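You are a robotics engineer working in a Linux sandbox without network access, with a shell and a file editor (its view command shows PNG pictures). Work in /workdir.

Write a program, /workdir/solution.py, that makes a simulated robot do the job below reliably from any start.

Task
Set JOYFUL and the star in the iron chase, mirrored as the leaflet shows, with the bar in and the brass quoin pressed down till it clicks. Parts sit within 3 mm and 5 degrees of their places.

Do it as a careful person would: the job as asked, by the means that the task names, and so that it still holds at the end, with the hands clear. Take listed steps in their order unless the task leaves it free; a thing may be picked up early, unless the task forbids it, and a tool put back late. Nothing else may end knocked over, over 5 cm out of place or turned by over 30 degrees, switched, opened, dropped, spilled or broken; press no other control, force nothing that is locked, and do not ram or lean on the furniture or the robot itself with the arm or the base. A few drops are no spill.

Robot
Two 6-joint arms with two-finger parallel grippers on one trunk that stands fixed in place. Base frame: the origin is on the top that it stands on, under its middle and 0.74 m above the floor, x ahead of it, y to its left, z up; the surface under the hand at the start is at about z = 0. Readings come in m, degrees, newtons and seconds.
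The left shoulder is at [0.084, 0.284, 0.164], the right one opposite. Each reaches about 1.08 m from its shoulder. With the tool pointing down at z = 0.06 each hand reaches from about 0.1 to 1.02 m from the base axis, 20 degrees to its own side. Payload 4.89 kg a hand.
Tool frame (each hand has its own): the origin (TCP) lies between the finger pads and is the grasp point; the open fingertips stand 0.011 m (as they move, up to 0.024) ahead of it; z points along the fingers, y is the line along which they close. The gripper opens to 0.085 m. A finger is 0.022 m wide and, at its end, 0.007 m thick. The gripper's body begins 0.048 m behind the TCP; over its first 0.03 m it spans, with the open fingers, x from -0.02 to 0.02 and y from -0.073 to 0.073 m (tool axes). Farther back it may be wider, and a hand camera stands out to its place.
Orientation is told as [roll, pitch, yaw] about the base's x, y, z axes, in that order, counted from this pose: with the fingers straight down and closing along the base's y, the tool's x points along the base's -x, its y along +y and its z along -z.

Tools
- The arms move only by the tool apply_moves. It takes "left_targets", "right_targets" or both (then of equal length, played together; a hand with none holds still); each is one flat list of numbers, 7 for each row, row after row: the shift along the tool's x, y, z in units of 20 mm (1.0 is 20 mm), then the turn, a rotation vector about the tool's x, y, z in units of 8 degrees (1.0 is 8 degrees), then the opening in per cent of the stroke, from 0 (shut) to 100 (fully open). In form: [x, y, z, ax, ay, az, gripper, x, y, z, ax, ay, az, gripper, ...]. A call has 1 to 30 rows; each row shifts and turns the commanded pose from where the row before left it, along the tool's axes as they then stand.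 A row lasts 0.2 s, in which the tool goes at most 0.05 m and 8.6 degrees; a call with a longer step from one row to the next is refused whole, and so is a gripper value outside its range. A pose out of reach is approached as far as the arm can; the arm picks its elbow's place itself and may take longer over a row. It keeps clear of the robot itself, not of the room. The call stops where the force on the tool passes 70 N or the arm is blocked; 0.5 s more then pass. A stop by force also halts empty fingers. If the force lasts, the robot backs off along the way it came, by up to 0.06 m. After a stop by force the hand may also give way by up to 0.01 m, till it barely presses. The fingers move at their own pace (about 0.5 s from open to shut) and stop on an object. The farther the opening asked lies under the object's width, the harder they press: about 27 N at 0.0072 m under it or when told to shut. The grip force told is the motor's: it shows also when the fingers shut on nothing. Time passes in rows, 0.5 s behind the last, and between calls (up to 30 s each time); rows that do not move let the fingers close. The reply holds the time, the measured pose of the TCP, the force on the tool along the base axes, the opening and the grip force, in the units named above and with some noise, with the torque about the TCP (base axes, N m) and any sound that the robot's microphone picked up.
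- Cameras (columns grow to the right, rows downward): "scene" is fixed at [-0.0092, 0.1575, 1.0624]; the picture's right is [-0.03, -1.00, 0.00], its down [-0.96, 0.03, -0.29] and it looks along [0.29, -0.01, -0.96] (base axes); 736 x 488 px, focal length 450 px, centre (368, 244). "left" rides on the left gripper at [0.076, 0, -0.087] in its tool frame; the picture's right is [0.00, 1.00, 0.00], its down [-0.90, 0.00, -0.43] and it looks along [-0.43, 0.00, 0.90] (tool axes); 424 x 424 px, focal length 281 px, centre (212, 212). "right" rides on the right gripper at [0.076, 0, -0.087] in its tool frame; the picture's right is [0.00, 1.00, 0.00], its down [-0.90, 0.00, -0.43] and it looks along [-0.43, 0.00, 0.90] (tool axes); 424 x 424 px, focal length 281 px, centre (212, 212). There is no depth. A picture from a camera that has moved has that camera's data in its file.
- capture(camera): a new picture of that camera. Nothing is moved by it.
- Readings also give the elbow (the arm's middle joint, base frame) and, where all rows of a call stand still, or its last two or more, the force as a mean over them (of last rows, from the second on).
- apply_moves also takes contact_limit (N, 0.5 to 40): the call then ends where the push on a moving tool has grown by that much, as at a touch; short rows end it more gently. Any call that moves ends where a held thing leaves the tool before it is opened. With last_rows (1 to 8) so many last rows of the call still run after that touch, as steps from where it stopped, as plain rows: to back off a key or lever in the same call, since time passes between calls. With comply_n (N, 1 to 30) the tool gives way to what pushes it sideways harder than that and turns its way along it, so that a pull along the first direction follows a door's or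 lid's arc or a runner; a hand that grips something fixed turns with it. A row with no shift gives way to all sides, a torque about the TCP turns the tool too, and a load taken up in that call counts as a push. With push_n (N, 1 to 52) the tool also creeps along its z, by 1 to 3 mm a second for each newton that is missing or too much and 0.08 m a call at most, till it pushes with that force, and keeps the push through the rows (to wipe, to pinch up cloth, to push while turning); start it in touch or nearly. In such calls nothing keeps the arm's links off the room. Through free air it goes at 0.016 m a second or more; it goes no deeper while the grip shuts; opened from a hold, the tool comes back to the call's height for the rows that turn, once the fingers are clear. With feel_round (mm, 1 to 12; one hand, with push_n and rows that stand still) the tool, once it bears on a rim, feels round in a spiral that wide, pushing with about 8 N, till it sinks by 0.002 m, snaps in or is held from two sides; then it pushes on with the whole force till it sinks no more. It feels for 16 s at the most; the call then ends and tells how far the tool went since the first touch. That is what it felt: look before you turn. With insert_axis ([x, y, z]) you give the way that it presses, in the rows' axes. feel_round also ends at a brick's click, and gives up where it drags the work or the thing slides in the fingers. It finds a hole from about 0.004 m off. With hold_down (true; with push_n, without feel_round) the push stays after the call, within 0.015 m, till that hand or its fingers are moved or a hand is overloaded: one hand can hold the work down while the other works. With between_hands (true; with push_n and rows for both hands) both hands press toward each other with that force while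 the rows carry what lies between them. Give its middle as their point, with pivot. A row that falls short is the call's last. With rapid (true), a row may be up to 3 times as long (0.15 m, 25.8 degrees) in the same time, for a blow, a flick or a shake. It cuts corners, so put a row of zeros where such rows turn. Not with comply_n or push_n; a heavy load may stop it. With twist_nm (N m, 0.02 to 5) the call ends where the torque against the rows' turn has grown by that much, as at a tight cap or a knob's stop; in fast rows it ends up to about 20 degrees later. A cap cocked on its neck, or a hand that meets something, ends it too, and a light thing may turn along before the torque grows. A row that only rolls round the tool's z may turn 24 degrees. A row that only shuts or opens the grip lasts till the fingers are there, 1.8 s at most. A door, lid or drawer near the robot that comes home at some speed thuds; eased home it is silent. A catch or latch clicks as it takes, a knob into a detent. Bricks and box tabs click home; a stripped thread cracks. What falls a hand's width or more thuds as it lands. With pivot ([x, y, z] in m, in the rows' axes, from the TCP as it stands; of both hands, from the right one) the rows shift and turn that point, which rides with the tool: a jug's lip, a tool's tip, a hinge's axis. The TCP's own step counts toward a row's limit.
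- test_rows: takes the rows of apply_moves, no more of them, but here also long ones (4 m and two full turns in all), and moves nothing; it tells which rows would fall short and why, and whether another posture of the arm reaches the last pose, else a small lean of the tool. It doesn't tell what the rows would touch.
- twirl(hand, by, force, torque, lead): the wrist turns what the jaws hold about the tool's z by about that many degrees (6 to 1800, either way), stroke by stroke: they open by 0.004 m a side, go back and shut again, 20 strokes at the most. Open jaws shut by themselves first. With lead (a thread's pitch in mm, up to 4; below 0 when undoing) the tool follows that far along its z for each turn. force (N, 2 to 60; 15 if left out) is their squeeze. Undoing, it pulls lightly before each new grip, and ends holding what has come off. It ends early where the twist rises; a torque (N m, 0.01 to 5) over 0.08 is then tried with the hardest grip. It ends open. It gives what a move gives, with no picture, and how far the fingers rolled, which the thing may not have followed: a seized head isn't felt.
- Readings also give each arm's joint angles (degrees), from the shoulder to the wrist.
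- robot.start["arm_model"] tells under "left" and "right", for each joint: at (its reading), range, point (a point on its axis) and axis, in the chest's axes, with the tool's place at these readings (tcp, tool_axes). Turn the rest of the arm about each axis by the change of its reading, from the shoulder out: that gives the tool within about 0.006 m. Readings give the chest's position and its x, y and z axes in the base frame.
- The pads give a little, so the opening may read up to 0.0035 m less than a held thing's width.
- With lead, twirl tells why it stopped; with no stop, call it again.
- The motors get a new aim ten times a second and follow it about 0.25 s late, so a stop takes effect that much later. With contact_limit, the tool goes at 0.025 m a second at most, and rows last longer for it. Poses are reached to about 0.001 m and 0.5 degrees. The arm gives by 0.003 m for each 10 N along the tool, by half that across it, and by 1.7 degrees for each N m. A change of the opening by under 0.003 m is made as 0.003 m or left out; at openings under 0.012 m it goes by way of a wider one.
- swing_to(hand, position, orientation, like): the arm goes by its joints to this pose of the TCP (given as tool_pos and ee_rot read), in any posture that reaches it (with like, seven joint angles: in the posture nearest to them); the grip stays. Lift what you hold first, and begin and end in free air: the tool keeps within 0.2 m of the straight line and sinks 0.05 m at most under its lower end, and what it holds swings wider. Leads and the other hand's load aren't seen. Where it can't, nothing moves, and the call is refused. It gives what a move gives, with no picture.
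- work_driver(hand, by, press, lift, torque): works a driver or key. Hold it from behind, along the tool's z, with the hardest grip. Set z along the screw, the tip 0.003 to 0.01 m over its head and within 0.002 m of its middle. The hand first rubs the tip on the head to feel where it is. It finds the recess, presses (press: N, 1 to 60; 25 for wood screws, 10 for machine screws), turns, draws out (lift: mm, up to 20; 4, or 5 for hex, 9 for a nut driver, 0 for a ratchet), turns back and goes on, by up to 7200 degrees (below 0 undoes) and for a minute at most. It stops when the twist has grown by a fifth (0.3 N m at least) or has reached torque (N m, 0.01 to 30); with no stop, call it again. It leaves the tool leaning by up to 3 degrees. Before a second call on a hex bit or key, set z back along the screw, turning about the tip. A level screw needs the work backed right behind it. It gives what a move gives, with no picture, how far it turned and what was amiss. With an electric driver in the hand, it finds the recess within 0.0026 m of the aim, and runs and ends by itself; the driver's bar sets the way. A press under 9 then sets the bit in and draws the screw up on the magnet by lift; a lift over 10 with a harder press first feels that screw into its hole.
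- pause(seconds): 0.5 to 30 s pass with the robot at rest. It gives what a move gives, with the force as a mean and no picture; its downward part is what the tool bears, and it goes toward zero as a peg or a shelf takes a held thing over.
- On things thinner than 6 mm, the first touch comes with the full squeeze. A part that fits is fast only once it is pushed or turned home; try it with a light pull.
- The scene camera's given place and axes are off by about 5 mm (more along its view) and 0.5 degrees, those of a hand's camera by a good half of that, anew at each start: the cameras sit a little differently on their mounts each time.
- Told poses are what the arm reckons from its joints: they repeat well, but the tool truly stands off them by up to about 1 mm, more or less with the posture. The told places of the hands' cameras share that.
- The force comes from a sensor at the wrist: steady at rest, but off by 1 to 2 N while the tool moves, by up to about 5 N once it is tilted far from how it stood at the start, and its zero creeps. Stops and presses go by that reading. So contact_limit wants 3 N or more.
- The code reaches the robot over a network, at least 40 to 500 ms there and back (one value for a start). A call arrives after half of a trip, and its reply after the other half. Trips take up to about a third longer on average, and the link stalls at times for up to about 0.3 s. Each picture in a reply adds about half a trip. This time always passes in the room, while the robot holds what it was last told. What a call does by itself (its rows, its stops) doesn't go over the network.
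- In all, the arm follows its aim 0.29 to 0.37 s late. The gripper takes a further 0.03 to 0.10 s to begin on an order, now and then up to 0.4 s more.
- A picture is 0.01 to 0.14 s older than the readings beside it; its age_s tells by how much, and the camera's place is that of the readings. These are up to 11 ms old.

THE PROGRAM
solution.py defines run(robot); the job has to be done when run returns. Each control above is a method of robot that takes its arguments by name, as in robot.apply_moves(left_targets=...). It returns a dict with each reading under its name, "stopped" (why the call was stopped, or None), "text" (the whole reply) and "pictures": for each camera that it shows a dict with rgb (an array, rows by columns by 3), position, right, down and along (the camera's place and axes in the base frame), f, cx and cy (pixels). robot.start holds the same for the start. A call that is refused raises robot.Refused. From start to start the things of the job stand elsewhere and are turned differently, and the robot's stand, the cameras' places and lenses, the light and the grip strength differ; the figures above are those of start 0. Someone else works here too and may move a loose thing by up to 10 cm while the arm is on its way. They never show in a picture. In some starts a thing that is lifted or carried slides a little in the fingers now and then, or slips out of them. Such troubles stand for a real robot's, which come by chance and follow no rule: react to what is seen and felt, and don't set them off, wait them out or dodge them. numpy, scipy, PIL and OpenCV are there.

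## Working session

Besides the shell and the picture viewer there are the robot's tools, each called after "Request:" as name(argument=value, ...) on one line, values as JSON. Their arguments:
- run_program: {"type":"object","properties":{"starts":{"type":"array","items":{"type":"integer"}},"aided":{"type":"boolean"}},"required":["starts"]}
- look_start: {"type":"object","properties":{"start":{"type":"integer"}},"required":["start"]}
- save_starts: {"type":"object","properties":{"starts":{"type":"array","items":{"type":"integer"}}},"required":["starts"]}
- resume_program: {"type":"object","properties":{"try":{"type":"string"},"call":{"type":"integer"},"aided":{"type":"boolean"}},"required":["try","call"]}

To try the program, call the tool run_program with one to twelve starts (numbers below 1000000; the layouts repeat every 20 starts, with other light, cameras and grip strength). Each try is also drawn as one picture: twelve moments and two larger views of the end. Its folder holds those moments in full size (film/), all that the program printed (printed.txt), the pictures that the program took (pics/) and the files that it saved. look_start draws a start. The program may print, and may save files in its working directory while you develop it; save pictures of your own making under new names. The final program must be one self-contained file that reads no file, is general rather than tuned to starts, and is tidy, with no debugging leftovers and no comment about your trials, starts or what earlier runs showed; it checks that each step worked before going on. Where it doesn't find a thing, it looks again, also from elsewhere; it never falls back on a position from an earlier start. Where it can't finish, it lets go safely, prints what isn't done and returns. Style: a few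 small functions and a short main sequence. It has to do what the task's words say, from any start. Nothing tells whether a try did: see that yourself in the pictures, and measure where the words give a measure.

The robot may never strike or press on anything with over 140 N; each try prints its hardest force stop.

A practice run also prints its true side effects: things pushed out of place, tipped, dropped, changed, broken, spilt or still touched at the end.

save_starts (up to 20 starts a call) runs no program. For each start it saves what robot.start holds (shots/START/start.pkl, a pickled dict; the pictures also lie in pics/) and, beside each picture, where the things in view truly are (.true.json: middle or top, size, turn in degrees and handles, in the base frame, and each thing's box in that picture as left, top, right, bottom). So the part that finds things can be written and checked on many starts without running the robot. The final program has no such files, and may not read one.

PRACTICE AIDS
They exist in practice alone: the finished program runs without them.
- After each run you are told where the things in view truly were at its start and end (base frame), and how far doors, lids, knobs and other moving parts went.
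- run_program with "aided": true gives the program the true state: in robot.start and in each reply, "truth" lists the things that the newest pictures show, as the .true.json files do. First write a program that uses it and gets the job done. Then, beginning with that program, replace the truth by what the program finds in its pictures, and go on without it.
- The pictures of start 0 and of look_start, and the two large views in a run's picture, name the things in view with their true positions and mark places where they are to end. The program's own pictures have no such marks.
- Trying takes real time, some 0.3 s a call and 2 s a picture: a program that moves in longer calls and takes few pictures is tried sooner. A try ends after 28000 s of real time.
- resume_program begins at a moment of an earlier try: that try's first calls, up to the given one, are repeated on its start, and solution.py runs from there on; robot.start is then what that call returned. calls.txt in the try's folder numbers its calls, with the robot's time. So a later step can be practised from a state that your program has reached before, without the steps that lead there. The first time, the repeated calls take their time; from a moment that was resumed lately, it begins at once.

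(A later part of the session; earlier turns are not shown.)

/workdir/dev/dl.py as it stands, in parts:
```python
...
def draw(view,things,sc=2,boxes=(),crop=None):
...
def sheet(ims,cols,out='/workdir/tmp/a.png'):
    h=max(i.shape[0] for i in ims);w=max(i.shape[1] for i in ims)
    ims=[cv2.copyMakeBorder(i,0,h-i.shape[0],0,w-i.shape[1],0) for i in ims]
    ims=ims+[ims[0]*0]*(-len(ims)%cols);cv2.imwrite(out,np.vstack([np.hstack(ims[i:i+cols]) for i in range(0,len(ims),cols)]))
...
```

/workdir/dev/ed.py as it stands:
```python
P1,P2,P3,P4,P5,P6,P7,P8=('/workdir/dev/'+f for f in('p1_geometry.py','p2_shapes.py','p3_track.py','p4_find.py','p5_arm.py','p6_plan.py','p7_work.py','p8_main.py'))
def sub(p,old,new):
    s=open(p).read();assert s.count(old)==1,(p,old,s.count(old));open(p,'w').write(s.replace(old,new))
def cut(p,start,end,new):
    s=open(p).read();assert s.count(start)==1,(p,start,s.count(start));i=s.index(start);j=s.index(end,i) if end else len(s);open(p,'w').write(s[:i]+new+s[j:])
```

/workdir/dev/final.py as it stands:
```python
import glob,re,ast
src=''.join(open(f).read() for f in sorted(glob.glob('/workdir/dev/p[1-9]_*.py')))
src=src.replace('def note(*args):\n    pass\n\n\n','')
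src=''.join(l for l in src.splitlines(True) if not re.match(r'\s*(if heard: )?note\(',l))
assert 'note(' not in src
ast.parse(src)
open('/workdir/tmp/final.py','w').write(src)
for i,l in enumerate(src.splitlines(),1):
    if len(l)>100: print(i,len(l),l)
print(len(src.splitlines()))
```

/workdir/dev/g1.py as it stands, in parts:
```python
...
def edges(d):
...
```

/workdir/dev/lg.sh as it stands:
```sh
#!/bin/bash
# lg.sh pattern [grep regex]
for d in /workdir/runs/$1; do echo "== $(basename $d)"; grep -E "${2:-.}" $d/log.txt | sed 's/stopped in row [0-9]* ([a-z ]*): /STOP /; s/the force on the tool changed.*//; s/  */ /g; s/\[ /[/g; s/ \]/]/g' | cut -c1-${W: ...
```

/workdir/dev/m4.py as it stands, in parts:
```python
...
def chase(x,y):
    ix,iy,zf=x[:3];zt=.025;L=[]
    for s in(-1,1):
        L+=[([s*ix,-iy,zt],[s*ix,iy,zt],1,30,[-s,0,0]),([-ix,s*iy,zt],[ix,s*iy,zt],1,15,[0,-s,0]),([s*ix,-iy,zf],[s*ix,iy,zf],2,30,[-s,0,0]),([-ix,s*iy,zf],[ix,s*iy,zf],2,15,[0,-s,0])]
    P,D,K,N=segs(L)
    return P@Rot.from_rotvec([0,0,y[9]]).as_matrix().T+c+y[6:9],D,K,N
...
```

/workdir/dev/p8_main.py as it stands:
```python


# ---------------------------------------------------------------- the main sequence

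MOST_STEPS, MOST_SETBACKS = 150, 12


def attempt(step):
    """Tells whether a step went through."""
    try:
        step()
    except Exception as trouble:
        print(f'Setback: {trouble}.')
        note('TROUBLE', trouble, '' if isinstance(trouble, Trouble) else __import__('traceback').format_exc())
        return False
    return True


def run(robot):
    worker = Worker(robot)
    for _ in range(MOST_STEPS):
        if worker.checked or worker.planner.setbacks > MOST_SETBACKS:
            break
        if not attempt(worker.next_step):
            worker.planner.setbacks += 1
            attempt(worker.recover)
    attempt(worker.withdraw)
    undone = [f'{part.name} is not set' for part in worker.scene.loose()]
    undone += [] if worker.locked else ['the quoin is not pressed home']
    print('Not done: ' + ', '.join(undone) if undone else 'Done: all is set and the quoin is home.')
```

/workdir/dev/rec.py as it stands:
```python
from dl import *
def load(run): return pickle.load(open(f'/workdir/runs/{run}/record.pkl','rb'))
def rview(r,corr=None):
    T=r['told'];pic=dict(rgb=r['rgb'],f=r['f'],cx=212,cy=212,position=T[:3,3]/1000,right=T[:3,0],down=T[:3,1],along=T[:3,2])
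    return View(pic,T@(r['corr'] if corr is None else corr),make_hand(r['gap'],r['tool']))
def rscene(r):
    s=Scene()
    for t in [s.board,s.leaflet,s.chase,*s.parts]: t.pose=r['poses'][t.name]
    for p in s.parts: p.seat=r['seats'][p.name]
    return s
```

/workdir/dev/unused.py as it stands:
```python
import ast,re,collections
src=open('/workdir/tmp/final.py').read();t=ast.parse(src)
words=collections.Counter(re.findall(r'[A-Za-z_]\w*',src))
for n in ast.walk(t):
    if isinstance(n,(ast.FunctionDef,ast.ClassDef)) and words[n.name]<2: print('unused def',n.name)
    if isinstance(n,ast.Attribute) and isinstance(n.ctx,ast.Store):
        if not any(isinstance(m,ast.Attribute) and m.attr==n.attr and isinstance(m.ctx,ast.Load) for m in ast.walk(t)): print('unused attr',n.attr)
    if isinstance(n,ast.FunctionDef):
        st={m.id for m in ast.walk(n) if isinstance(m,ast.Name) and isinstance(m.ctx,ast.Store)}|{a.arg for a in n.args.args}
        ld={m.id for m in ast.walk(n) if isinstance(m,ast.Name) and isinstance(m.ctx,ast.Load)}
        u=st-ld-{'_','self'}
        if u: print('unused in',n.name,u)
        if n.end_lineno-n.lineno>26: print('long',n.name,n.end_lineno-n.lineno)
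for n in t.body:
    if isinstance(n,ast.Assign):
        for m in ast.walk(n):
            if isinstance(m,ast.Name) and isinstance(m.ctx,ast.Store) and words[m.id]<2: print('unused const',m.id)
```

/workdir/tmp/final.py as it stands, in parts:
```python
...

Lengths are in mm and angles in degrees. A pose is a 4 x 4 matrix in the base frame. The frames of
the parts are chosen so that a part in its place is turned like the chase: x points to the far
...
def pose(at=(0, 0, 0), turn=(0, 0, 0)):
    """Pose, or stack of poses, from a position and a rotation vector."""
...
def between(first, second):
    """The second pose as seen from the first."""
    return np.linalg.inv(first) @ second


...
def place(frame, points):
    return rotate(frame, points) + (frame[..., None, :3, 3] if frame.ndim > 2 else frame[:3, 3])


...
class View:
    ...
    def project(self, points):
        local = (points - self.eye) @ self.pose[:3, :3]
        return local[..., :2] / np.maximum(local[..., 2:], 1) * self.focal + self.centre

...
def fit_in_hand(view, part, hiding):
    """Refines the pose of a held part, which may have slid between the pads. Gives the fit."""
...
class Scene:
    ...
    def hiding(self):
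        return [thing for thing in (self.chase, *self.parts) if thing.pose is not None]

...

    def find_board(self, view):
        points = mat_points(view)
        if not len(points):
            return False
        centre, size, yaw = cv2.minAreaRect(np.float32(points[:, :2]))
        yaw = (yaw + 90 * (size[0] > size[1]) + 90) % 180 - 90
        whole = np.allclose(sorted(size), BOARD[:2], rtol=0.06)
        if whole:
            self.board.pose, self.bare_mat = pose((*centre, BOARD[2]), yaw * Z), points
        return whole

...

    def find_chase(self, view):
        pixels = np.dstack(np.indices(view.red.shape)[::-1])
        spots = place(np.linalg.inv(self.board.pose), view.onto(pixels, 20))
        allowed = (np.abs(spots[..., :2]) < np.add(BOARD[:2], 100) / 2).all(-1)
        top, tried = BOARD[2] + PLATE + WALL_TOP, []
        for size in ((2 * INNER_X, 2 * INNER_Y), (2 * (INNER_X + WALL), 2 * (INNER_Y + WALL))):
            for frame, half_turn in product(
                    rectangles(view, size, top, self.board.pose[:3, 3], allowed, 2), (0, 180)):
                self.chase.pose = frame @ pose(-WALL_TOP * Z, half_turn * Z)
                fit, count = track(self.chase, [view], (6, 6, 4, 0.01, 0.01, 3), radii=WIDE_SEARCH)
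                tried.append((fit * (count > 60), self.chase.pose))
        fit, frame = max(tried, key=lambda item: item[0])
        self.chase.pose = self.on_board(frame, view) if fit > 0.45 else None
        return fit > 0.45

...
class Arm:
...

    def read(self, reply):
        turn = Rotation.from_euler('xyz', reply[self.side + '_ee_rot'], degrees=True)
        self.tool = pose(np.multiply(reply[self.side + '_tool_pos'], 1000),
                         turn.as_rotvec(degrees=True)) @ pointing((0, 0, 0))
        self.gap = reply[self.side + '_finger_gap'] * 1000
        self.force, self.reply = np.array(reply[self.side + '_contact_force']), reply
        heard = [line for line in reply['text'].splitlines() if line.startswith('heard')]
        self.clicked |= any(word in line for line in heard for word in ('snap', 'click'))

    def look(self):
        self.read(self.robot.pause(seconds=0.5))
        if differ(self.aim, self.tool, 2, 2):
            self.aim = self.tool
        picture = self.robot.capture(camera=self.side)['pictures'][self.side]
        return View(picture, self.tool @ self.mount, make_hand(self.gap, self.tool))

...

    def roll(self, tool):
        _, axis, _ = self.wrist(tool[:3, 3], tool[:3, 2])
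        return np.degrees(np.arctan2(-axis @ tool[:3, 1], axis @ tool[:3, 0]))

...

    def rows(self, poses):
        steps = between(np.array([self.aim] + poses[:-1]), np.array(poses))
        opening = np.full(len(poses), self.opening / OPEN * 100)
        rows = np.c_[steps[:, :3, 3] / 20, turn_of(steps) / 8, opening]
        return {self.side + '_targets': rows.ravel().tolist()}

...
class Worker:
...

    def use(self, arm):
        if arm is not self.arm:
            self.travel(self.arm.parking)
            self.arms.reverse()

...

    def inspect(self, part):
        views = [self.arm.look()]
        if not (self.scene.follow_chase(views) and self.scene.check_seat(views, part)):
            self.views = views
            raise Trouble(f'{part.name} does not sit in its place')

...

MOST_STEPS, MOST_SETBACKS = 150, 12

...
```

Request:
run_program(starts=[200,201,203,206,208,210,211,213,214,215,217,218])

```text
start 200: the program ran to its end; ended at 627 s after 379 calls; force stops 0; side effects: none; picture: runs/031_start200/film.png
truly, at the start (base frame, m): letter j block middle [0.296, 0.043, 0.02], turned 55.0 degrees; letter o block middle [0.399, -0.26, 0.016], turned -177.0 degrees; letter y block middle [0.138, 0.179, 0.018], turned -121.0 degrees; letter f block middle [0.249, -0.22, 0.02], turned -99.0 degrees; letter u block middle [0.265, 0.2, 0.02], turned -113.0 degrees; letter l block middle [0.364, 0.115, 0.02], turned -70.0 degrees; star block middle [0.28, 0.115, 0.02], turned -60.0 degrees; spacing bar middle [0.353, -0.025, 0.017], turned -90.0 degrees; brass quoin middle [0.319, -0.088, 0.019], turned 83.0 degrees; greeting in type leaflet middle [0.54, 0.027, 0.133], turned -94.0 degrees; envelope pack middle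 [0.57, 0.465, 0.01], turned -83.0 degrees; letterpress board middle [0.265, -0.025, 0.004], turned -90.0 degrees
truly, at the end (base frame, m): letter j block middle [0.234, -0.107, 0.025], turned -90.0 degrees; letter o block middle [0.234, -0.082, 0.025], turned -90.0 degrees; letter y block middle [0.234, -0.054, 0.025], turned -90.0 degrees; letter f block middle [0.234, -0.03, 0.025], turned -90.0 degrees; letter u block middle [0.234, -0.005, 0.025], turned -90.0 degrees; letter l block middle [0.234, 0.02, 0.025], turned -90.0 degrees; star block middle [0.234, 0.047, 0.025], turned -90.0 degrees; spacing bar middle [0.209, -0.025, 0.022], turned -90.0 degrees; brass quoin middle [0.19, -0.025, 0.024], turned 90.0 degrees; jute twine middle [0.58, -0.455, 0.037], turned 90.0 degrees; greeting in type leaflet middle [0.54, 0.027, 0.133], turned -94.0 degrees
Setback: J does not lie where it was seen.
Done: all is set and the quoin is home.

start 201: the program ran to its end; ended at 596 s after 390 calls; force stops 0; side effects: none; picture: runs/031_start201/film.png
truly, at the start (base frame, m): letter j block middle [0.366, 0.07, 0.02], turned 32.0 degrees; letter o block middle [0.227, -0.286, 0.02], turned -90.0 degrees; letter y block middle [0.139, 0.092, 0.018], turned -123.0 degrees; letter f block middle [0.322, -0.321, 0.02], turned 59.0 degrees; letter u block middle [0.135, 0.029, 0.017], turned 80.0 degrees; letter l block middle [0.362, -0.242, 0.02], turned 66.0 degrees; star block middle [0.308, 0.01, 0.02], turned 107.0 degrees; spacing bar middle [0.329, -0.125, 0.017], turned -61.0 degrees; brass quoin middle [0.358, 0.01, 0.019], turned 80.0 degrees; greeting in type leaflet middle [0.538, -0.1, 0.133], turned -95.0 degrees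; envelope pack middle [0.57, 0.365, 0.01], turned -83.0 degrees; letterpress board middle [0.265, -0.125, 0.004], turned -90.0 degrees; iron chase middle [0.215, -0.125, 0.017], turned -90.0 degrees
truly, at the end (base frame, m): letter j block middle [0.233, -0.207, 0.025], turned -90.0 degrees; letter o block middle [0.233, -0.182, 0.025], turned -90.0 degrees; letter y block middle [0.233, -0.154, 0.025], turned -90.0 degrees; letter f block middle [0.233, -0.13, 0.025], turned -90.0 degrees; letter u block middle [0.233, -0.105, 0.025], turned -90.0 degrees; letter l block middle [0.233, -0.08, 0.025], turned -90.0 degrees; star block middle [0.233, -0.053, 0.025], turned -90.0 degrees; spacing bar middle [0.208, -0.125, 0.022], turned -90.0 degrees; brass quoin middle [0.19, -0.125, 0.024], turned 89.0 degrees; greeting in type leaflet middle [0.538, -0.1, 0.133], turned -95.0 degrees; envelope pack middle [0.57, 0.365, 0.01], turned -83.0 degrees
Setback: the left arm was stopped: stopped in row 5 (left hand): the held thing left the tool; the commanded pose is now the measured one.
Done: all is set and the quoin is home.

start 203: the program ran to its end; ended at 659 s after 428 calls; force stops 0; side effects: none; picture: runs/031_start203/film.png
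truly, at the start (base frame, m): letter j block middle [0.274, 0.106, 0.02], turned 106.0 degrees; letter o block middle [0.201, 0.064, 0.02], turned -163.0 degrees; letter y block middle [0.352, 0.183, 0.02], turned 30.0 degrees; letter f block middle [0.266, -0.243, 0.02], turned -121.0 degrees; letter u block middle [0.295, 0.182, 0.02], turned 47.0 degrees; letter l block middle [0.362, -0.2, 0.02], turned -128.0 degrees; star block middle [0.371, 0.078, 0.02], turned -180.0 degrees; spacing bar middle [0.394, -0.059, 0.014], turned 97.0 degrees; brass quoin middle [0.301, -0.075, 0.019], turned -90.0 degrees; greeting in type leaflet middle [0.548, -0.01, 0.133], turned -90.0 degrees; envelope pack middle [0.57, 0.415, 0.01], turned -83.0 degrees; letterpress board middle [0.265, -0.075, 0.004], turned -90.0 degrees; iron chase middle [0.215, -0.075, 0.017], turned -90.0 degrees
truly, at the end (base frame, m): letter j block middle [0.234, -0.157, 0.025], turned -90.0 degrees; letter o block middle [0.234, -0.132, 0.025], turned 90.0 degrees; letter y block middle [0.234, -0.104, 0.025], turned -90.0 degrees; letter f block middle [0.234, -0.08, 0.025], turned -90.0 degrees; letter u block middle [0.234, -0.055, 0.025], turned -90.0 degrees; letter l block middle [0.234, -0.03, 0.025], turned -90.0 degrees; star block middle [0.234, -0.002, 0.025], turned -90.0 degrees; spacing bar middle [0.209, -0.075, 0.022], turned 90.0 degrees; brass quoin middle [0.19, -0.075, 0.024], turned -90.0 degrees
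Setback: J cannot be made out in the fingers.
Setback: the right arm was stopped: stopped in row 10 (right hand): the held thing left the tool; the commanded pose is now the measured one.
Done: all is set and the quoin is home.

start 206: the program ran to its end; ended at 605 s after 377 calls; force stops 0; side effects: none; picture: runs/031_start206/film.png
truly, at the start (base frame, m): letter j block middle [0.254, 0.077, 0.02], turned 162.0 degrees; letter o block middle [0.116, -0.261, 0.02], turned -14.0 degrees; letter y block middle [0.232, 0.163, 0.02], turned -35.0 degrees; letter f block middle [0.344, -0.29, 0.017], turned 86.0 degrees; letter u block middle [0.14, 0.171, 0.02], turned -132.0 degrees; letter l block middle [0.254, -0.233, 0.02], turned -155.0 degrees; star block middle [0.25, 0.01, 0.02], turned -93.0 degrees; spacing bar middle [0.303, -0.075, 0.017], turned -90.0 degrees; brass quoin middle [0.251, -0.075, 0.019], turned -90.0 degrees; greeting in type leaflet middle [0.483, 0.053, 0.133], turned -94.0 degrees; envelope pack middle [0.52, 0.415, 0.01], turned -83.0 degrees; letterpress board middle [0.215, -0.075, 0.004], turned -90.0 degrees
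truly, at the end (base frame, m): letter j block middle [0.183, -0.157, 0.025], turned -90.0 degrees; letter o block middle [0.183, -0.132, 0.025], turned -90.0 degrees; letter y block middle [0.183, -0.104, 0.025], turned -90.0 degrees; letter f block middle [0.183, -0.08, 0.025], turned -90.0 degrees; letter u block middle [0.183, -0.054, 0.025], turned -90.0 degrees; letter l block middle [0.183, -0.03, 0.025], turned -90.0 degrees; star block middle [0.183, -0.003, 0.025], turned -90.0 degrees; spacing bar middle [0.158, -0.075, 0.022], turned -90.0 degrees; brass quoin middle [0.14, -0.075, 0.024], turned -90.0 degrees; greeting in type leaflet middle [0.483, 0.053, 0.133], turned -94.0 degrees
Done: all is set and the quoin is home.

start 208: the program ran to its end; ended at 553 s after 350 calls; force stops 0; side effects: none; picture: runs/031_start208/film.png
truly, at the start (base frame, m): letter j block middle [0.302, 0.183, 0.02], turned -110.0 degrees; letter o block middle [0.394, -0.284, 0.02], turned -40.0 degrees; letter y block middle [0.276, 0.134, 0.02], turned -120.0 degrees; letter u block middle [0.188, 0.212, 0.018], turned -84.0 degrees; letter l block middle [0.361, -0.083, 0.02], turned -114.0 degrees; star block middle [0.392, 0.127, 0.02], turned 135.0 degrees; spacing bar middle [0.403, -0.025, 0.017], turned -90.0 degrees; brass quoin middle [0.327, 0.126, 0.019], turned -82.0 degrees; greeting in type leaflet middle [0.596, -0.087, 0.133], turned -95.0 degrees; envelope pack middle [0.62, 0.465, 0.01], turned -83.0 degrees; letterpress board middle [0.315, -0.025, 0.004], turned -90.0 degrees; iron chase middle [0.265, -0.025, 0.017], turned -90.0 degrees
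truly, at the end (base frame, m): letter j block middle [0.283, -0.107, 0.025], turned -90.0 degrees; letter o block middle [0.283, -0.083, 0.025], turned -90.0 degrees; letter y block middle [0.283, -0.055, 0.025], turned -90.0 degrees; letter f block middle [0.283, -0.03, 0.025], turned -90.0 degrees; letter u block middle [0.283, -0.005, 0.025], turned -90.0 degrees; letter l block middle [0.283, 0.019, 0.025], turned -90.0 degrees; star block middle [0.283, 0.047, 0.025], turned -90.0 degrees; spacing bar middle [0.258, -0.026, 0.022], turned -90.0 degrees; brass quoin middle [0.24, -0.025, 0.024], turned -90.0 degrees; greeting in type leaflet middle [0.596, -0.087, 0.133], turned -95.0 degrees
Done: all is set and the quoin is home.

start 210: the program ran to its end; ended at 646 s after 397 calls; force stops 0; side effects: none; picture: runs/031_start210/film.png
truly, at the start (base frame, m): letter j block middle [0.463, -0.021, 0.009], turned -90.0 degrees; letter o block middle [0.223, -0.423, 0.02], turned 6.0 degrees; letter y block middle [0.207, 0.002, 0.02], turned -67.0 degrees; letter f block middle [0.325, -0.325, 0.02], turned -170.0 degrees; letter u block middle [0.337, 0.076, 0.02], turned -178.0 degrees; letter l block middle [0.419, -0.379, 0.02], turned -120.0 degrees; star block middle [0.302, 0.015, 0.02], turned -136.0 degrees; spacing bar middle [0.403, -0.175, 0.017], turned -90.0 degrees; brass quoin middle [0.349, -0.093, 0.019], turned 88.0 degrees; greeting in type leaflet middle [0.589, -0.164, 0.133], turned -84.0 degrees; envelope pack middle [0.62, 0.315, 0.01], turned -83.0 degrees; letterpress board middle [0.315, -0.175, 0.004], turned -90.0 degrees; iron chase middle [0.265, -0.175, 0.017], turned -90.0 degrees
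truly, at the end (base frame, m): letter j block middle [0.283, -0.257, 0.025], turned -90.0 degrees; letter o block middle [0.283, -0.232, 0.025], turned 90.0 degrees; letter y block middle [0.283, -0.204, 0.025], turned -90.0 degrees; letter f block middle [0.283, -0.18, 0.025], turned -90.0 degrees; letter u block middle [0.283, -0.155, 0.025], turned -90.0 degrees; letter l block middle [0.283, -0.13, 0.025], turned -90.0 degrees; star block middle [0.283, -0.103, 0.025], turned -90.0 degrees; spacing bar middle [0.258, -0.175, 0.022], turned -90.0 degrees; brass quoin middle [0.24, -0.175, 0.024], turned 90.0 degrees; greeting in type leaflet middle [0.589, -0.164, 0.133], turned -84.0 degrees; envelope pack middle [0.62, 0.315, 0.01], turned -83.0 degrees
Done: all is set and the quoin is home.

start 211: the program ran to its end; ended at 676 s after 422 calls; force stops 0; side effects: none; picture: runs/031_start211/film.png
truly, at the start (base frame, m): letter j block middle [0.296, 0.127, 0.02], turned -16.0 degrees; letter o block middle [0.383, -0.307, 0.02], turned -164.0 degrees; letter y block middle [0.245, 0.07, 0.02], turned 80.0 degrees; letter f block middle [0.457, -0.28, 0.012], turned -142.0 degrees; letter u block middle [0.237, 0.155, 0.02], turned -21.0 degrees; letter l block middle [0.326, -0.244, 0.02], turned 177.0 degrees; star block middle [0.359, 0.052, 0.02], turned -65.0 degrees; spacing bar middle [0.447, 0.016, 0.009], turned -92.0 degrees; brass quoin middle [0.351, -0.075, 0.019], turned -90.0 degrees; greeting in type leaflet middle [0.586, -0.107, 0.133], turned -95.0 degrees; envelope pack middle [0.62, 0.415, 0.01], turned -83.0 degrees; letterpress board middle [0.315, -0.075, 0.004], turned -90.0 degrees; iron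 chase middle [0.265, -0.075, 0.017], turned -90.0 degrees
truly, at the end (base frame, m): letter j block middle [0.283, -0.157, 0.025], turned -90.0 degrees; letter o block middle [0.283, -0.132, 0.025], turned -90.0 degrees; letter y block middle [0.283, -0.104, 0.025], turned -90.0 degrees; letter f block middle [0.283, -0.08, 0.025], turned -90.0 degrees; letter u block middle [0.283, -0.054, 0.025], turned -90.0 degrees; letter l block middle [0.283, -0.03, 0.025], turned -90.0 degrees; star block middle [0.283, -0.003, 0.025], turned -90.0 degrees; spacing bar middle [0.258, -0.076, 0.022], turned -90.0 degrees; brass quoin middle [0.24, -0.075, 0.024], turned -91.0 degrees; greeting in type leaflet middle [0.586, -0.107, 0.133], turned -95.0 degrees
Setback: J does not lie where it was seen.
Done: all is set and the quoin is home.

start 213: the program ran to its end; ended at 574 s after 384 calls; force stops 0; side effects: none; picture: runs/031_start213/film.png
truly, at the start (base frame, m): letter j block middle [0.314, 0.154, 0.02], turned 125.0 degrees; letter o block middle [0.44, -0.266, 0.019], turned -151.0 degrees; letter y block middle [0.231, 0.128, 0.02], turned -143.0 degrees; letter f block middle [0.362, -0.113, 0.02], turned 25.0 degrees; letter u block middle [0.223, 0.181, 0.02], turned -84.0 degrees; letter l block middle [0.418, -0.171, 0.02], turned 149.0 degrees; star block middle [0.409, 0.112, 0.02], turned 132.0 degrees; spacing bar middle [0.403, -0.025, 0.017], turned -90.0 degrees; brass quoin middle [0.341, 0.013, 0.019], turned -85.0 degrees; greeting in type leaflet middle [0.587, -0.001, 0.133], turned -97.0 degrees; letterpress board middle [0.315, -0.025, 0.004], turned -90.0 degrees; envelope pack middle [0.62,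 0.465, 0.01], turned -83.0 degrees; iron chase middle [0.265, -0.025, 0.017], turned -90.0 degrees
truly, at the end (base frame, m): letter j block middle [0.284, -0.107, 0.025], turned -90.0 degrees; letter o block middle [0.284, -0.082, 0.025], turned -90.0 degrees; letter y block middle [0.284, -0.054, 0.025], turned -90.0 degrees; letter f block middle [0.284, -0.03, 0.025], turned -90.0 degrees; letter u block middle [0.284, -0.005, 0.025], turned -90.0 degrees; letter l block middle [0.284, 0.02, 0.025], turned -90.0 degrees; star block middle [0.284, 0.048, 0.025], turned -90.0 degrees; spacing bar middle [0.259, -0.026, 0.022], turned -90.0 degrees; brass quoin middle [0.24, -0.025, 0.024], turned -90.0 degrees
Setback: quoin did not come up.
Done: all is set and the quoin is home.

start 214: the program ran to its end; ended at 609 s after 368 calls; force stops 0; side effects: none; picture: runs/031_start214/film.png
truly, at the start (base frame, m): letter j block middle [0.414, -0.162, 0.02], turned -11.0 degrees; letter o block middle [0.222, -0.285, 0.02], turned -32.0 degrees; letter y block middle [0.185, 0.062, 0.017], turned 46.0 degrees; letter f block middle [0.362, -0.283, 0.02], turned 45.0 degrees; letter u block middle [0.294, 0.17, 0.02], turned 93.0 degrees; letter l block middle [0.364, -0.228, 0.02], turned 72.0 degrees; star block middle [0.392, 0.061, 0.02], turned 176.0 degrees; spacing bar middle [0.454, -0.267, 0.009], turned 93.0 degrees; brass quoin middle [0.315, 0.07, 0.019], turned -16.0 degrees; greeting in type leaflet middle [0.601, -0.076, 0.133], turned -90.0 degrees; envelope pack middle [0.62, 0.415, 0.01], turned -83.0 degrees; letterpress board middle [0.315, -0.075, 0.004], turned -90.0 degrees; iron chase middle [0.265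, -0.075, 0.017], turned -90.0 degrees
truly, at the end (base frame, m): letter j block middle [0.284, -0.157, 0.025], turned -90.0 degrees; letter o block middle [0.284, -0.132, 0.025], turned -90.0 degrees; letter y block middle [0.284, -0.104, 0.025], turned -90.0 degrees; letter f block middle [0.284, -0.08, 0.025], turned -90.0 degrees; letter u block middle [0.284, -0.055, 0.025], turned -90.0 degrees; letter l block middle [0.284, -0.03, 0.025], turned -90.0 degrees; star block middle [0.284, -0.003, 0.025], turned -90.0 degrees; spacing bar middle [0.259, -0.075, 0.022], turned 90.0 degrees; brass quoin middle [0.24, -0.075, 0.024], turned -90.0 degrees; greeting in type leaflet middle [0.601, -0.076, 0.133], turned -90.0 degrees
Done: all is set and the quoin is home.

start 215: the program ran to its end; ended at 540 s after 369 calls; force stops 0; side effects: none; picture: runs/031_start215/film.png
truly, at the start (base frame, m): letter j block middle [0.353, 0.079, 0.02], turned 7.0 degrees; letter o block middle [0.255, -0.356, 0.02], turned -22.0 degrees; letter y block middle [0.21, 0.123, 0.02], turned 25.0 degrees; letter f block middle [0.325, -0.34, 0.02], turned -10.0 degrees; letter u block middle [0.42, 0.15, 0.016], turned -77.0 degrees; letter l block middle [0.388, -0.313, 0.02], turned 29.0 degrees; star block middle [0.364, 0.027, 0.02], turned -175.0 degrees; spacing bar middle [0.403, -0.125, 0.017], turned -90.0 degrees; brass quoin middle [0.34, -0.22, 0.019], turned 92.0 degrees; envelope pack middle [0.62, 0.365, 0.01], turned -83.0 degrees; greeting in type leaflet middle [0.576, -0.07, 0.133], turned -93.0 degrees; letterpress board middle [0.315, -0.125, 0.004], turned -90.0 degrees; iron chase middle [0.265, -0.125, 0.017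], turned -90.0 degrees; jute twine middle [0.63, -0.555, 0.037], turned 90.0 degrees
truly, at the end (base frame, m): letter j block middle [0.283, -0.207, 0.025], turned -90.0 degrees; letter o block middle [0.283, -0.182, 0.025], turned 90.0 degrees; letter y block middle [0.283, -0.154, 0.025], turned -90.0 degrees; letter f block middle [0.283, -0.13, 0.025], turned -90.0 degrees; letter u block middle [0.283, -0.104, 0.025], turned -90.0 degrees; letter l block middle [0.283, -0.08, 0.025], turned -90.0 degrees; star block middle [0.283, -0.053, 0.025], turned -90.0 degrees; spacing bar middle [0.258, -0.125, 0.022], turned -90.0 degrees; brass quoin middle [0.24, -0.125, 0.024], turned 90.0 degrees; greeting in type leaflet middle [0.576, -0.07, 0.133], turned -93.0 degrees
Done: all is set and the quoin is home.

start 217: the program ran to its end; ended at 511 s after 344 calls; force stops 0; side effects: none; picture: runs/031_start217/film.png
truly, at the start (base frame, m): letter j block middle [0.365, -0.027, 0.02], turned 168.0 degrees; letter o block middle [0.408, -0.334, 0.02], turned -163.0 degrees; letter y block middle [0.245, 0.07, 0.02], turned 80.0 degrees; letter f block middle [0.362, -0.097, 0.02], turned -91.0 degrees; letter u block middle [0.315, 0.175, 0.02], turned -44.0 degrees; letter l block middle [0.422, -0.27, 0.02], turned -34.0 degrees; star block middle [0.359, 0.037, 0.02], turned 94.0 degrees; spacing bar middle [0.403, -0.075, 0.017], turned -90.0 degrees; brass quoin middle [0.312, 0.1, 0.019], turned 90.0 degrees; greeting in type leaflet middle [0.569, 0.032, 0.133], turned -91.0 degrees; envelope pack middle [0.62, 0.415, 0.01], turned -83.0 degrees; letterpress board middle [0.315, -0.075, 0.004], turned -90.0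 degrees; iron chase middle [0.265, -0.075, 0.017], turned -90.0 degrees; jute twine middle [0.63, -0.505, 0.037], turned 90.0 degrees
truly, at the end (base frame, m): letter j block middle [0.284, -0.157, 0.025], turned -90.0 degrees; letter o block middle [0.284, -0.132, 0.025], turned -90.0 degrees; letter y block middle [0.284, -0.104, 0.025], turned -90.0 degrees; letter f block middle [0.284, -0.08, 0.025], turned -90.0 degrees; letter u block middle [0.284, -0.055, 0.025], turned -90.0 degrees; letter l block middle [0.283, -0.03, 0.025], turned -90.0 degrees; star block middle [0.283, -0.002, 0.025], turned -90.0 degrees; spacing bar middle [0.258, -0.075, 0.022], turned -90.0 degrees; brass quoin middle [0.24, -0.075, 0.024], turned 90.0 degrees; greeting in type leaflet middle [0.569, 0.032, 0.133], turned -91.0 degrees
Done: all is set and the quoin is home.

start 218: the program ran to its end; ended at 537 s after 340 calls; force stops 0; side effects: none; picture: runs/031_start218/film.png
truly, at the start (base frame, m): letter j block middle [0.298, 0.187, 0.02], turned -43.0 degrees; letter o block middle [0.133, -0.185, 0.017], turned -102.0 degrees; letter f block middle [0.274, -0.189, 0.02], turned 29.0 degrees; letter u block middle [0.327, 0.247, 0.017], turned 171.0 degrees; letter l block middle [0.297, -0.072, 0.02], turned 86.0 degrees; star block middle [0.326, 0.095, 0.02], turned 88.0 degrees; spacing bar middle [0.353, -0.025, 0.017], turned -90.0 degrees; brass quoin middle [0.383, 0.107, 0.019], turned -143.0 degrees; greeting in type leaflet middle [0.533, -0.061, 0.133], turned -90.0 degrees; envelope pack middle [0.57, 0.465, 0.01], turned -83.0 degrees; letterpress board middle [0.265, -0.025, 0.004], turned -90.0 degrees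; iron chase middle [0.215, -0.025, 0.017], turned -90.0 degrees
truly, at the end (base frame, m): letter j block middle [0.233, -0.107, 0.025], turned -90.0 degrees; letter o block middle [0.233, -0.083, 0.025], turned -90.0 degrees; letter y block middle [0.233, -0.055, 0.025], turned -90.0 degrees; letter f block middle [0.233, -0.03, 0.025], turned -90.0 degrees; letter u block middle [0.233, -0.005, 0.025], turned -90.0 degrees; letter l block middle [0.233, 0.02, 0.025], turned -90.0 degrees; star block middle [0.233, 0.047, 0.025], turned -90.0 degrees; spacing bar middle [0.208, -0.026, 0.022], turned -90.0 degrees; brass quoin middle [0.19, -0.025, 0.024], turned -90.0 degrees; greeting in type leaflet middle [0.533, -0.061, 0.133], turned -90.0 degrees; jute twine middle [0.58, -0.455, 0.037], turned 90.0 degrees
Done: all is set and the quoin is home.
```

```bash
cd /workdir; W=170 bash dev/lg.sh '031_start203' | awk '$1>=40 && $1<=150' | grep -v "SEAT\|steer\|align\|sink" | head -48; for r in 029 030 031; do W=170 bash dev/lg.sh "${r}_*" 'in hand' | grep -v == | awk '{print $6}'; done | sort -n | head -12 | tr '\n' ' '; for r in 029 030 031; do W=170 bash dev/lg.sh "${r}_*" 'mount' | grep -v == | awk '{print $4}'; done | sort -n | head -5 | tr '\n' ' '
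```

```text
 42 LOOK 7 measure_camera
 45 LOOK 8 measure_camera
 47 mount right 0.9126794258373205 [214.99 -75.08 13.33] 0.012324786830037146
 51 LOOK 9 look_down
 53 LOOK 10 look_down
 55 LOOK 11 look_down
 56 chase fit 0.81 785 [215.02 -74.87 13.5] -0.03
 63 found star 0.95 [371. 78. 19.] -90/0 False
 63 found J 0.89 [274. 106. 19.] -165/0 False
 63 found O 0.89 [201. 64. 19.] -73/0 False
 63 found Y 0.86 [352. 183. 19.] 120/0 False
 63 found F 0.86 [266. -243. 19.] -32/0 False
 63 found U 0.84 [295. 182. 19.] 137/0 False
 63 found L 0.81 [362. -200. 19.] -38/0 False
 76 found bar 0.85 [394. -59. 16.] 7/20 False
 78 found quoin 0.72 [301. -75. 19.] -0/0 False
 88 LOOK 12 pick
 88 found J 1.06 [274. 106. 19.] -164/0 False
 88 pick J rolls 0 right hold [0. 0. 27.88] lean 0 open 32 moved [0.04 -0.1 0.] [0. -0. 0.13]
 91 gap 17.9 18.0
 100 LOOK 13 measure
 100 chase fit 0.80 122 [214.88 -74.97 13.5] -0.10
 101 fits [0.4 0.32 0.3 0.3 0.26 0.27 0.31 0.28 0.25 0.33 0.25 0.17 0.15 0.24 0.27 0.26 0.19 0.17 0.23] free [2.25 -0. 0.65]
 101 in hand J fit 0.40 moved [2.45 -0. 0.01] [-0. -0. -0.]
 106 LOOK 14 measure
 106 chase fit 0.84 103 [214.88 -74.88 13.5] -0.04
 106 fits [0.42 0.37 0.36 0.34 0.28 0.18 0.34 0.16 0.28 0.26 0.3 0.27 0.2 0.33 0.21 0.25 0.2 0.01 0.3] free [0.14 -0. 0.54]
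 106 in hand J fit 0.42 moved [0.43 -0.01 0.01] [-0. -0. -0.]
 111 SHORT [-0.47 0.2 -2.57] [-0.9 -0.3 1.6] STOP 
 113 LOOK 15 measure
 113 chase fit 0.80 95 [215.04 -74.74 13.5] -0.10
 113 fits [0.38 0.36 0.36 0.35 0.34 0.2 0.36 0.13 0.33 0.25 0.34 0.33 0.19 0.32 0.06 0.3 0.24 0.17 0.25] free [-0.39 0. 0.93]
 113 in hand J fit 0.38 moved [-0.14 -0. 0.] [-0. -0. 0.]
 113 TROUBLE J cannot be made out in the fingers 
 123 SHORT [-2.17 -0.62 -17.59] [-0.1 -0.2 1.3] STOP 
 129 LOOK 16 look_down
 131 LOOK 17 look_down
 134 LOOK 18 look_down
 134 chase fit 0.82 792 [215.15 -74.76 13.5] -0.02
 135 found star 0.94 [371. 78. 19.] -90/0 False
 135 found F 0.93 [266. -243. 19.] -31/0 False
 135 found Y 0.83 [352. 183. 19.] 120/0 False
 135 found O 0.83 [201. 64. 19.] -72/0 False
 135 found J 0.82 [330. 6. 19.] -1/0 False
 135 found U 0.79 [295. 182. 19.] 137/0 False
 135 found L 0.74 [362. -200. 19.] -39/0 False
 139 found bar 0.90 [394. -59. 15.] 7/20 False
 140 found quoin 0.88 [301. -75. 19.] -0/0 False
0.38 0.40 0.40 0.42 0.50 0.55 0.60 0.62 0.64 0.64 0.64 0.64 0.8661504424778761 0.8763102725366876 0.890625 0.8919753086419753 0.8990332975295381 
```

```bash
cd /workdir/dev; export OMP_NUM_THREADS=1; cat > w9.py <<'E'
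from rec import *
ims=[]
for a in sys.argv[1:]:
    run,k=a.split(':');r=load(run)[int(k)];v=rview(r);s=rscene(r)
    p=[p for p in s.parts if p.name==r['held']][0];p.pose=r['tool']@r['hold']
    f=fit_in_hand(v,p,s.hiding());print(a,f,between(r['tool'],p.pose)[:3,3],r['hold'][:3,3])
    c=(1272-v.project(p.pose[:3,3])*3).astype(int)
    ims.append(draw(v,[p],sc=3)[max(0,c[1]-220):c[1]+220,c[0]-220:c[0]+220])
sheet(ims,3)
E
python w9.py 031_start203:13 031_start203:14 031_start203:15; for r in 029 030 031; do for d in ../runs/${r}_*; do grep -H 'in hand' $d/log.txt | awk '$7<0.63{print $1,$2,$5,$7}'; done; done
```

```text
031_start203:13 0.4006636062160162 [ 2.2  -0.   28.37] [-0.25  0.   28.35]
031_start203:14 0.41879090004607483 [ 2.63 -0.01 28.37] [ 2.2  -0.   28.37]
031_start203:15 0.38199911882115745 [ 2.49 -0.01 28.37] [ 2.63 -0.01 28.37]
../runs/029_start103/log.txt: 621 bar 0.55
../runs/030_start110/log.txt: 226 J 0.40
../runs/030_start116/log.txt: 153 F 0.60
../runs/031_start203/log.txt: 101 J 0.40
../runs/031_start203/log.txt: 106 J 0.42
../runs/031_start203/log.txt: 113 J 0.38
../runs/031_start203/log.txt: 439 bar 0.50
../runs/031_start214/log.txt: 276 F 0.62
```

View /workdir/tmp/a.png

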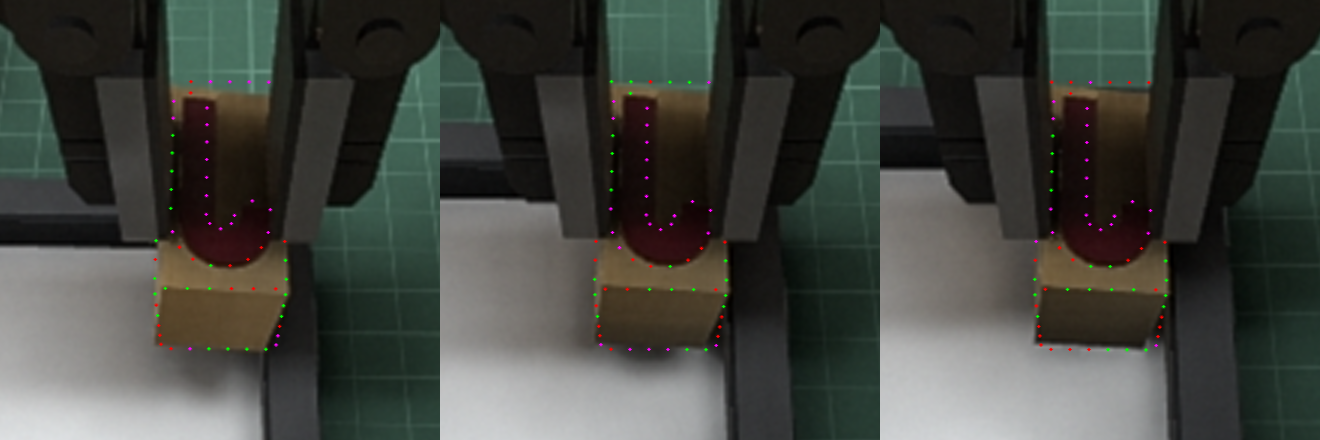

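```bash
cd /workdir/dev; python - <<'E'
from ed import *
sub(P1,'''Lengths are in mm and angles''','''The hands' cameras are first measured against the chase. Things are then found by colour and
outline and fitted by their edges. Each part is gripped where there is room, rolled face up if need
be, lowered into its place by sight and touch, and checked there. After a setback the hand is
emptied, the board is looked over again and the work goes on from what is seen.

Lengths are in mm and angles''')
sub(P8,"MOST_STEPS, MOST_SETBACKS = 150, 12","# The count of setbacks begins anew with each part that is set.\nMOST_STEPS, MOST_SETBACKS = 150, 12")
sub(P7,'''    def use(self, arm):
''','''    def use(self, arm):
        """Makes an arm the working one, once the other is parked."""
''')
sub(P7,'''    def inspect(self, part):
''','''    def inspect(self, part):
        """Checks by a look that a part which was just let go sits in its place."""
''')
sub(P5,'''    def read(self, reply):
''','''    def read(self, reply):
        """Takes in the readings of a reply, and listens for the click of the quoin."""
''')
sub(P5,'''    def look(self):
''','''    def look(self):
        """A view from the hand's camera, once the arm has come to rest."""
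''')
sub(P5,'''    def roll(self, tool):
''','''    def roll(self, tool):
        """How far the last joint is turned at this pose of the tool."""
''')
sub(P5,'''    def rows(self, poses):
''','''    def rows(self, poses):
        """The robot's rows of steps that lead from the present aim through the poses."""
''')
sub(P4,'''    def find_board(self, view):
''','''    def find_board(self, view):
        """Fits a rectangle to the green mat. Tells whether all of the board is in the view."""
''')
sub(P4,'''    def find_chase(self, view):
''','''    def find_chase(self, view):
        """Tries the rectangles on the board that have the size of the chase, either way round."""
''')
E
python final.py; python unused.py; cp ../tmp/final.py ../solution.py; cd ..; python -m py_compile solution.py; grep -n "#" solution.py | grep -v -- "-----"; grep -n "open(\|pickle\|import \|print(" solution.py; sed -n '/- the work/,/^class Worker/p' solution.py; tail -32 solution.py
```

```text
1732
long match_edges 29
long rectangles 31
unused def run
long transfers 27
long close_up 29
125:# Width and mirrored outline of each block in the order of setting, from right to left.
144:# The chase, from the middle of its floor: inner half sizes, wall, floor plate and lugs.
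309:# What stands behind the fingers, in the tool's frame: body, camera and plug.
313:# The table with the robot's post, the bracket and the foot of the post, and the feet of the arms.
322:# How far, in pixels, an edge is looked for in each round of a fit from a rough guess.
535:# How far off a first guess may be, in mm and degrees, for a tilted, a flat and a seated part.
1104:# A way to hold a part: its pose in the tool's frame and its width between the pads.
1107:# How far back the hand begins an approach, and how high it lifts a part before it carries it.
1109:# How far ahead of the trunk both hands can lean furthest in every direction.
1274:# Points across the table that are looked at in turn while the board is not in sight.
1276:# Where the tool stands over the chase, with yaw and pitch, while its camera is measured.
1707:# The count of setbacks begins anew with each part that is set.
12:from collections import namedtuple
13:from functools import lru_cache
14:from itertools import cycle, product
16:import cv2
17:import numpy as np
18:from scipy.spatial.transform import Rotation
1716:        print(f'Setback: {trouble}.')
1732:    print('Not done: ' + ', '.join(undone) if undone else 'Done: all is set and the quoin is home.')
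# ---------------------------------------------------------------- the work

# Points across the table that are looked at in turn while the board is not in sight.
SCAN_POINTS = np.array([(300, 0, 0), (300, -250, 0), (300, 250, 0)])
# Where the tool stands over the chase, with yaw and pitch, while its camera is measured.
MOUNT_VIEWS = [((0, 45, 90), -90, 0), ((40, -20, 70), 0, 20), ((0, 45, 90), 0, 0),
               ((0, -45, 90), 90, 0), ((10, 0, 110), 45, 10), ((10, 0, 110), -45, 10)]


class Worker:
            self.advance(loose[0])
        self.planner.setbacks *= len(scene.loose()) >= len(loose)


# ---------------------------------------------------------------- the main sequence

# The count of setbacks begins anew with each part that is set.
MOST_STEPS, MOST_SETBACKS = 150, 12


def attempt(step):
    """Tells whether a step went through."""
    try:
        step()
    except Exception as trouble:
        print(f'Setback: {trouble}.')
        return False
    return True


def run(robot):
    worker = Worker(robot)
    for _ in range(MOST_STEPS):
        if worker.checked or worker.planner.setbacks > MOST_SETBACKS:
            break
        if not attempt(worker.next_step):
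            worker.planner.setbacks += 1
            attempt(worker.recover)
    attempt(worker.withdraw)
    undone = [f'{part.name} is not set' for part in worker.scene.loose()]
    undone += [] if worker.locked else ['the quoin is not pressed home']
    print('Not done: ' + ', '.join(undone) if undone else 'Done: all is set and the quoin is home.')
```

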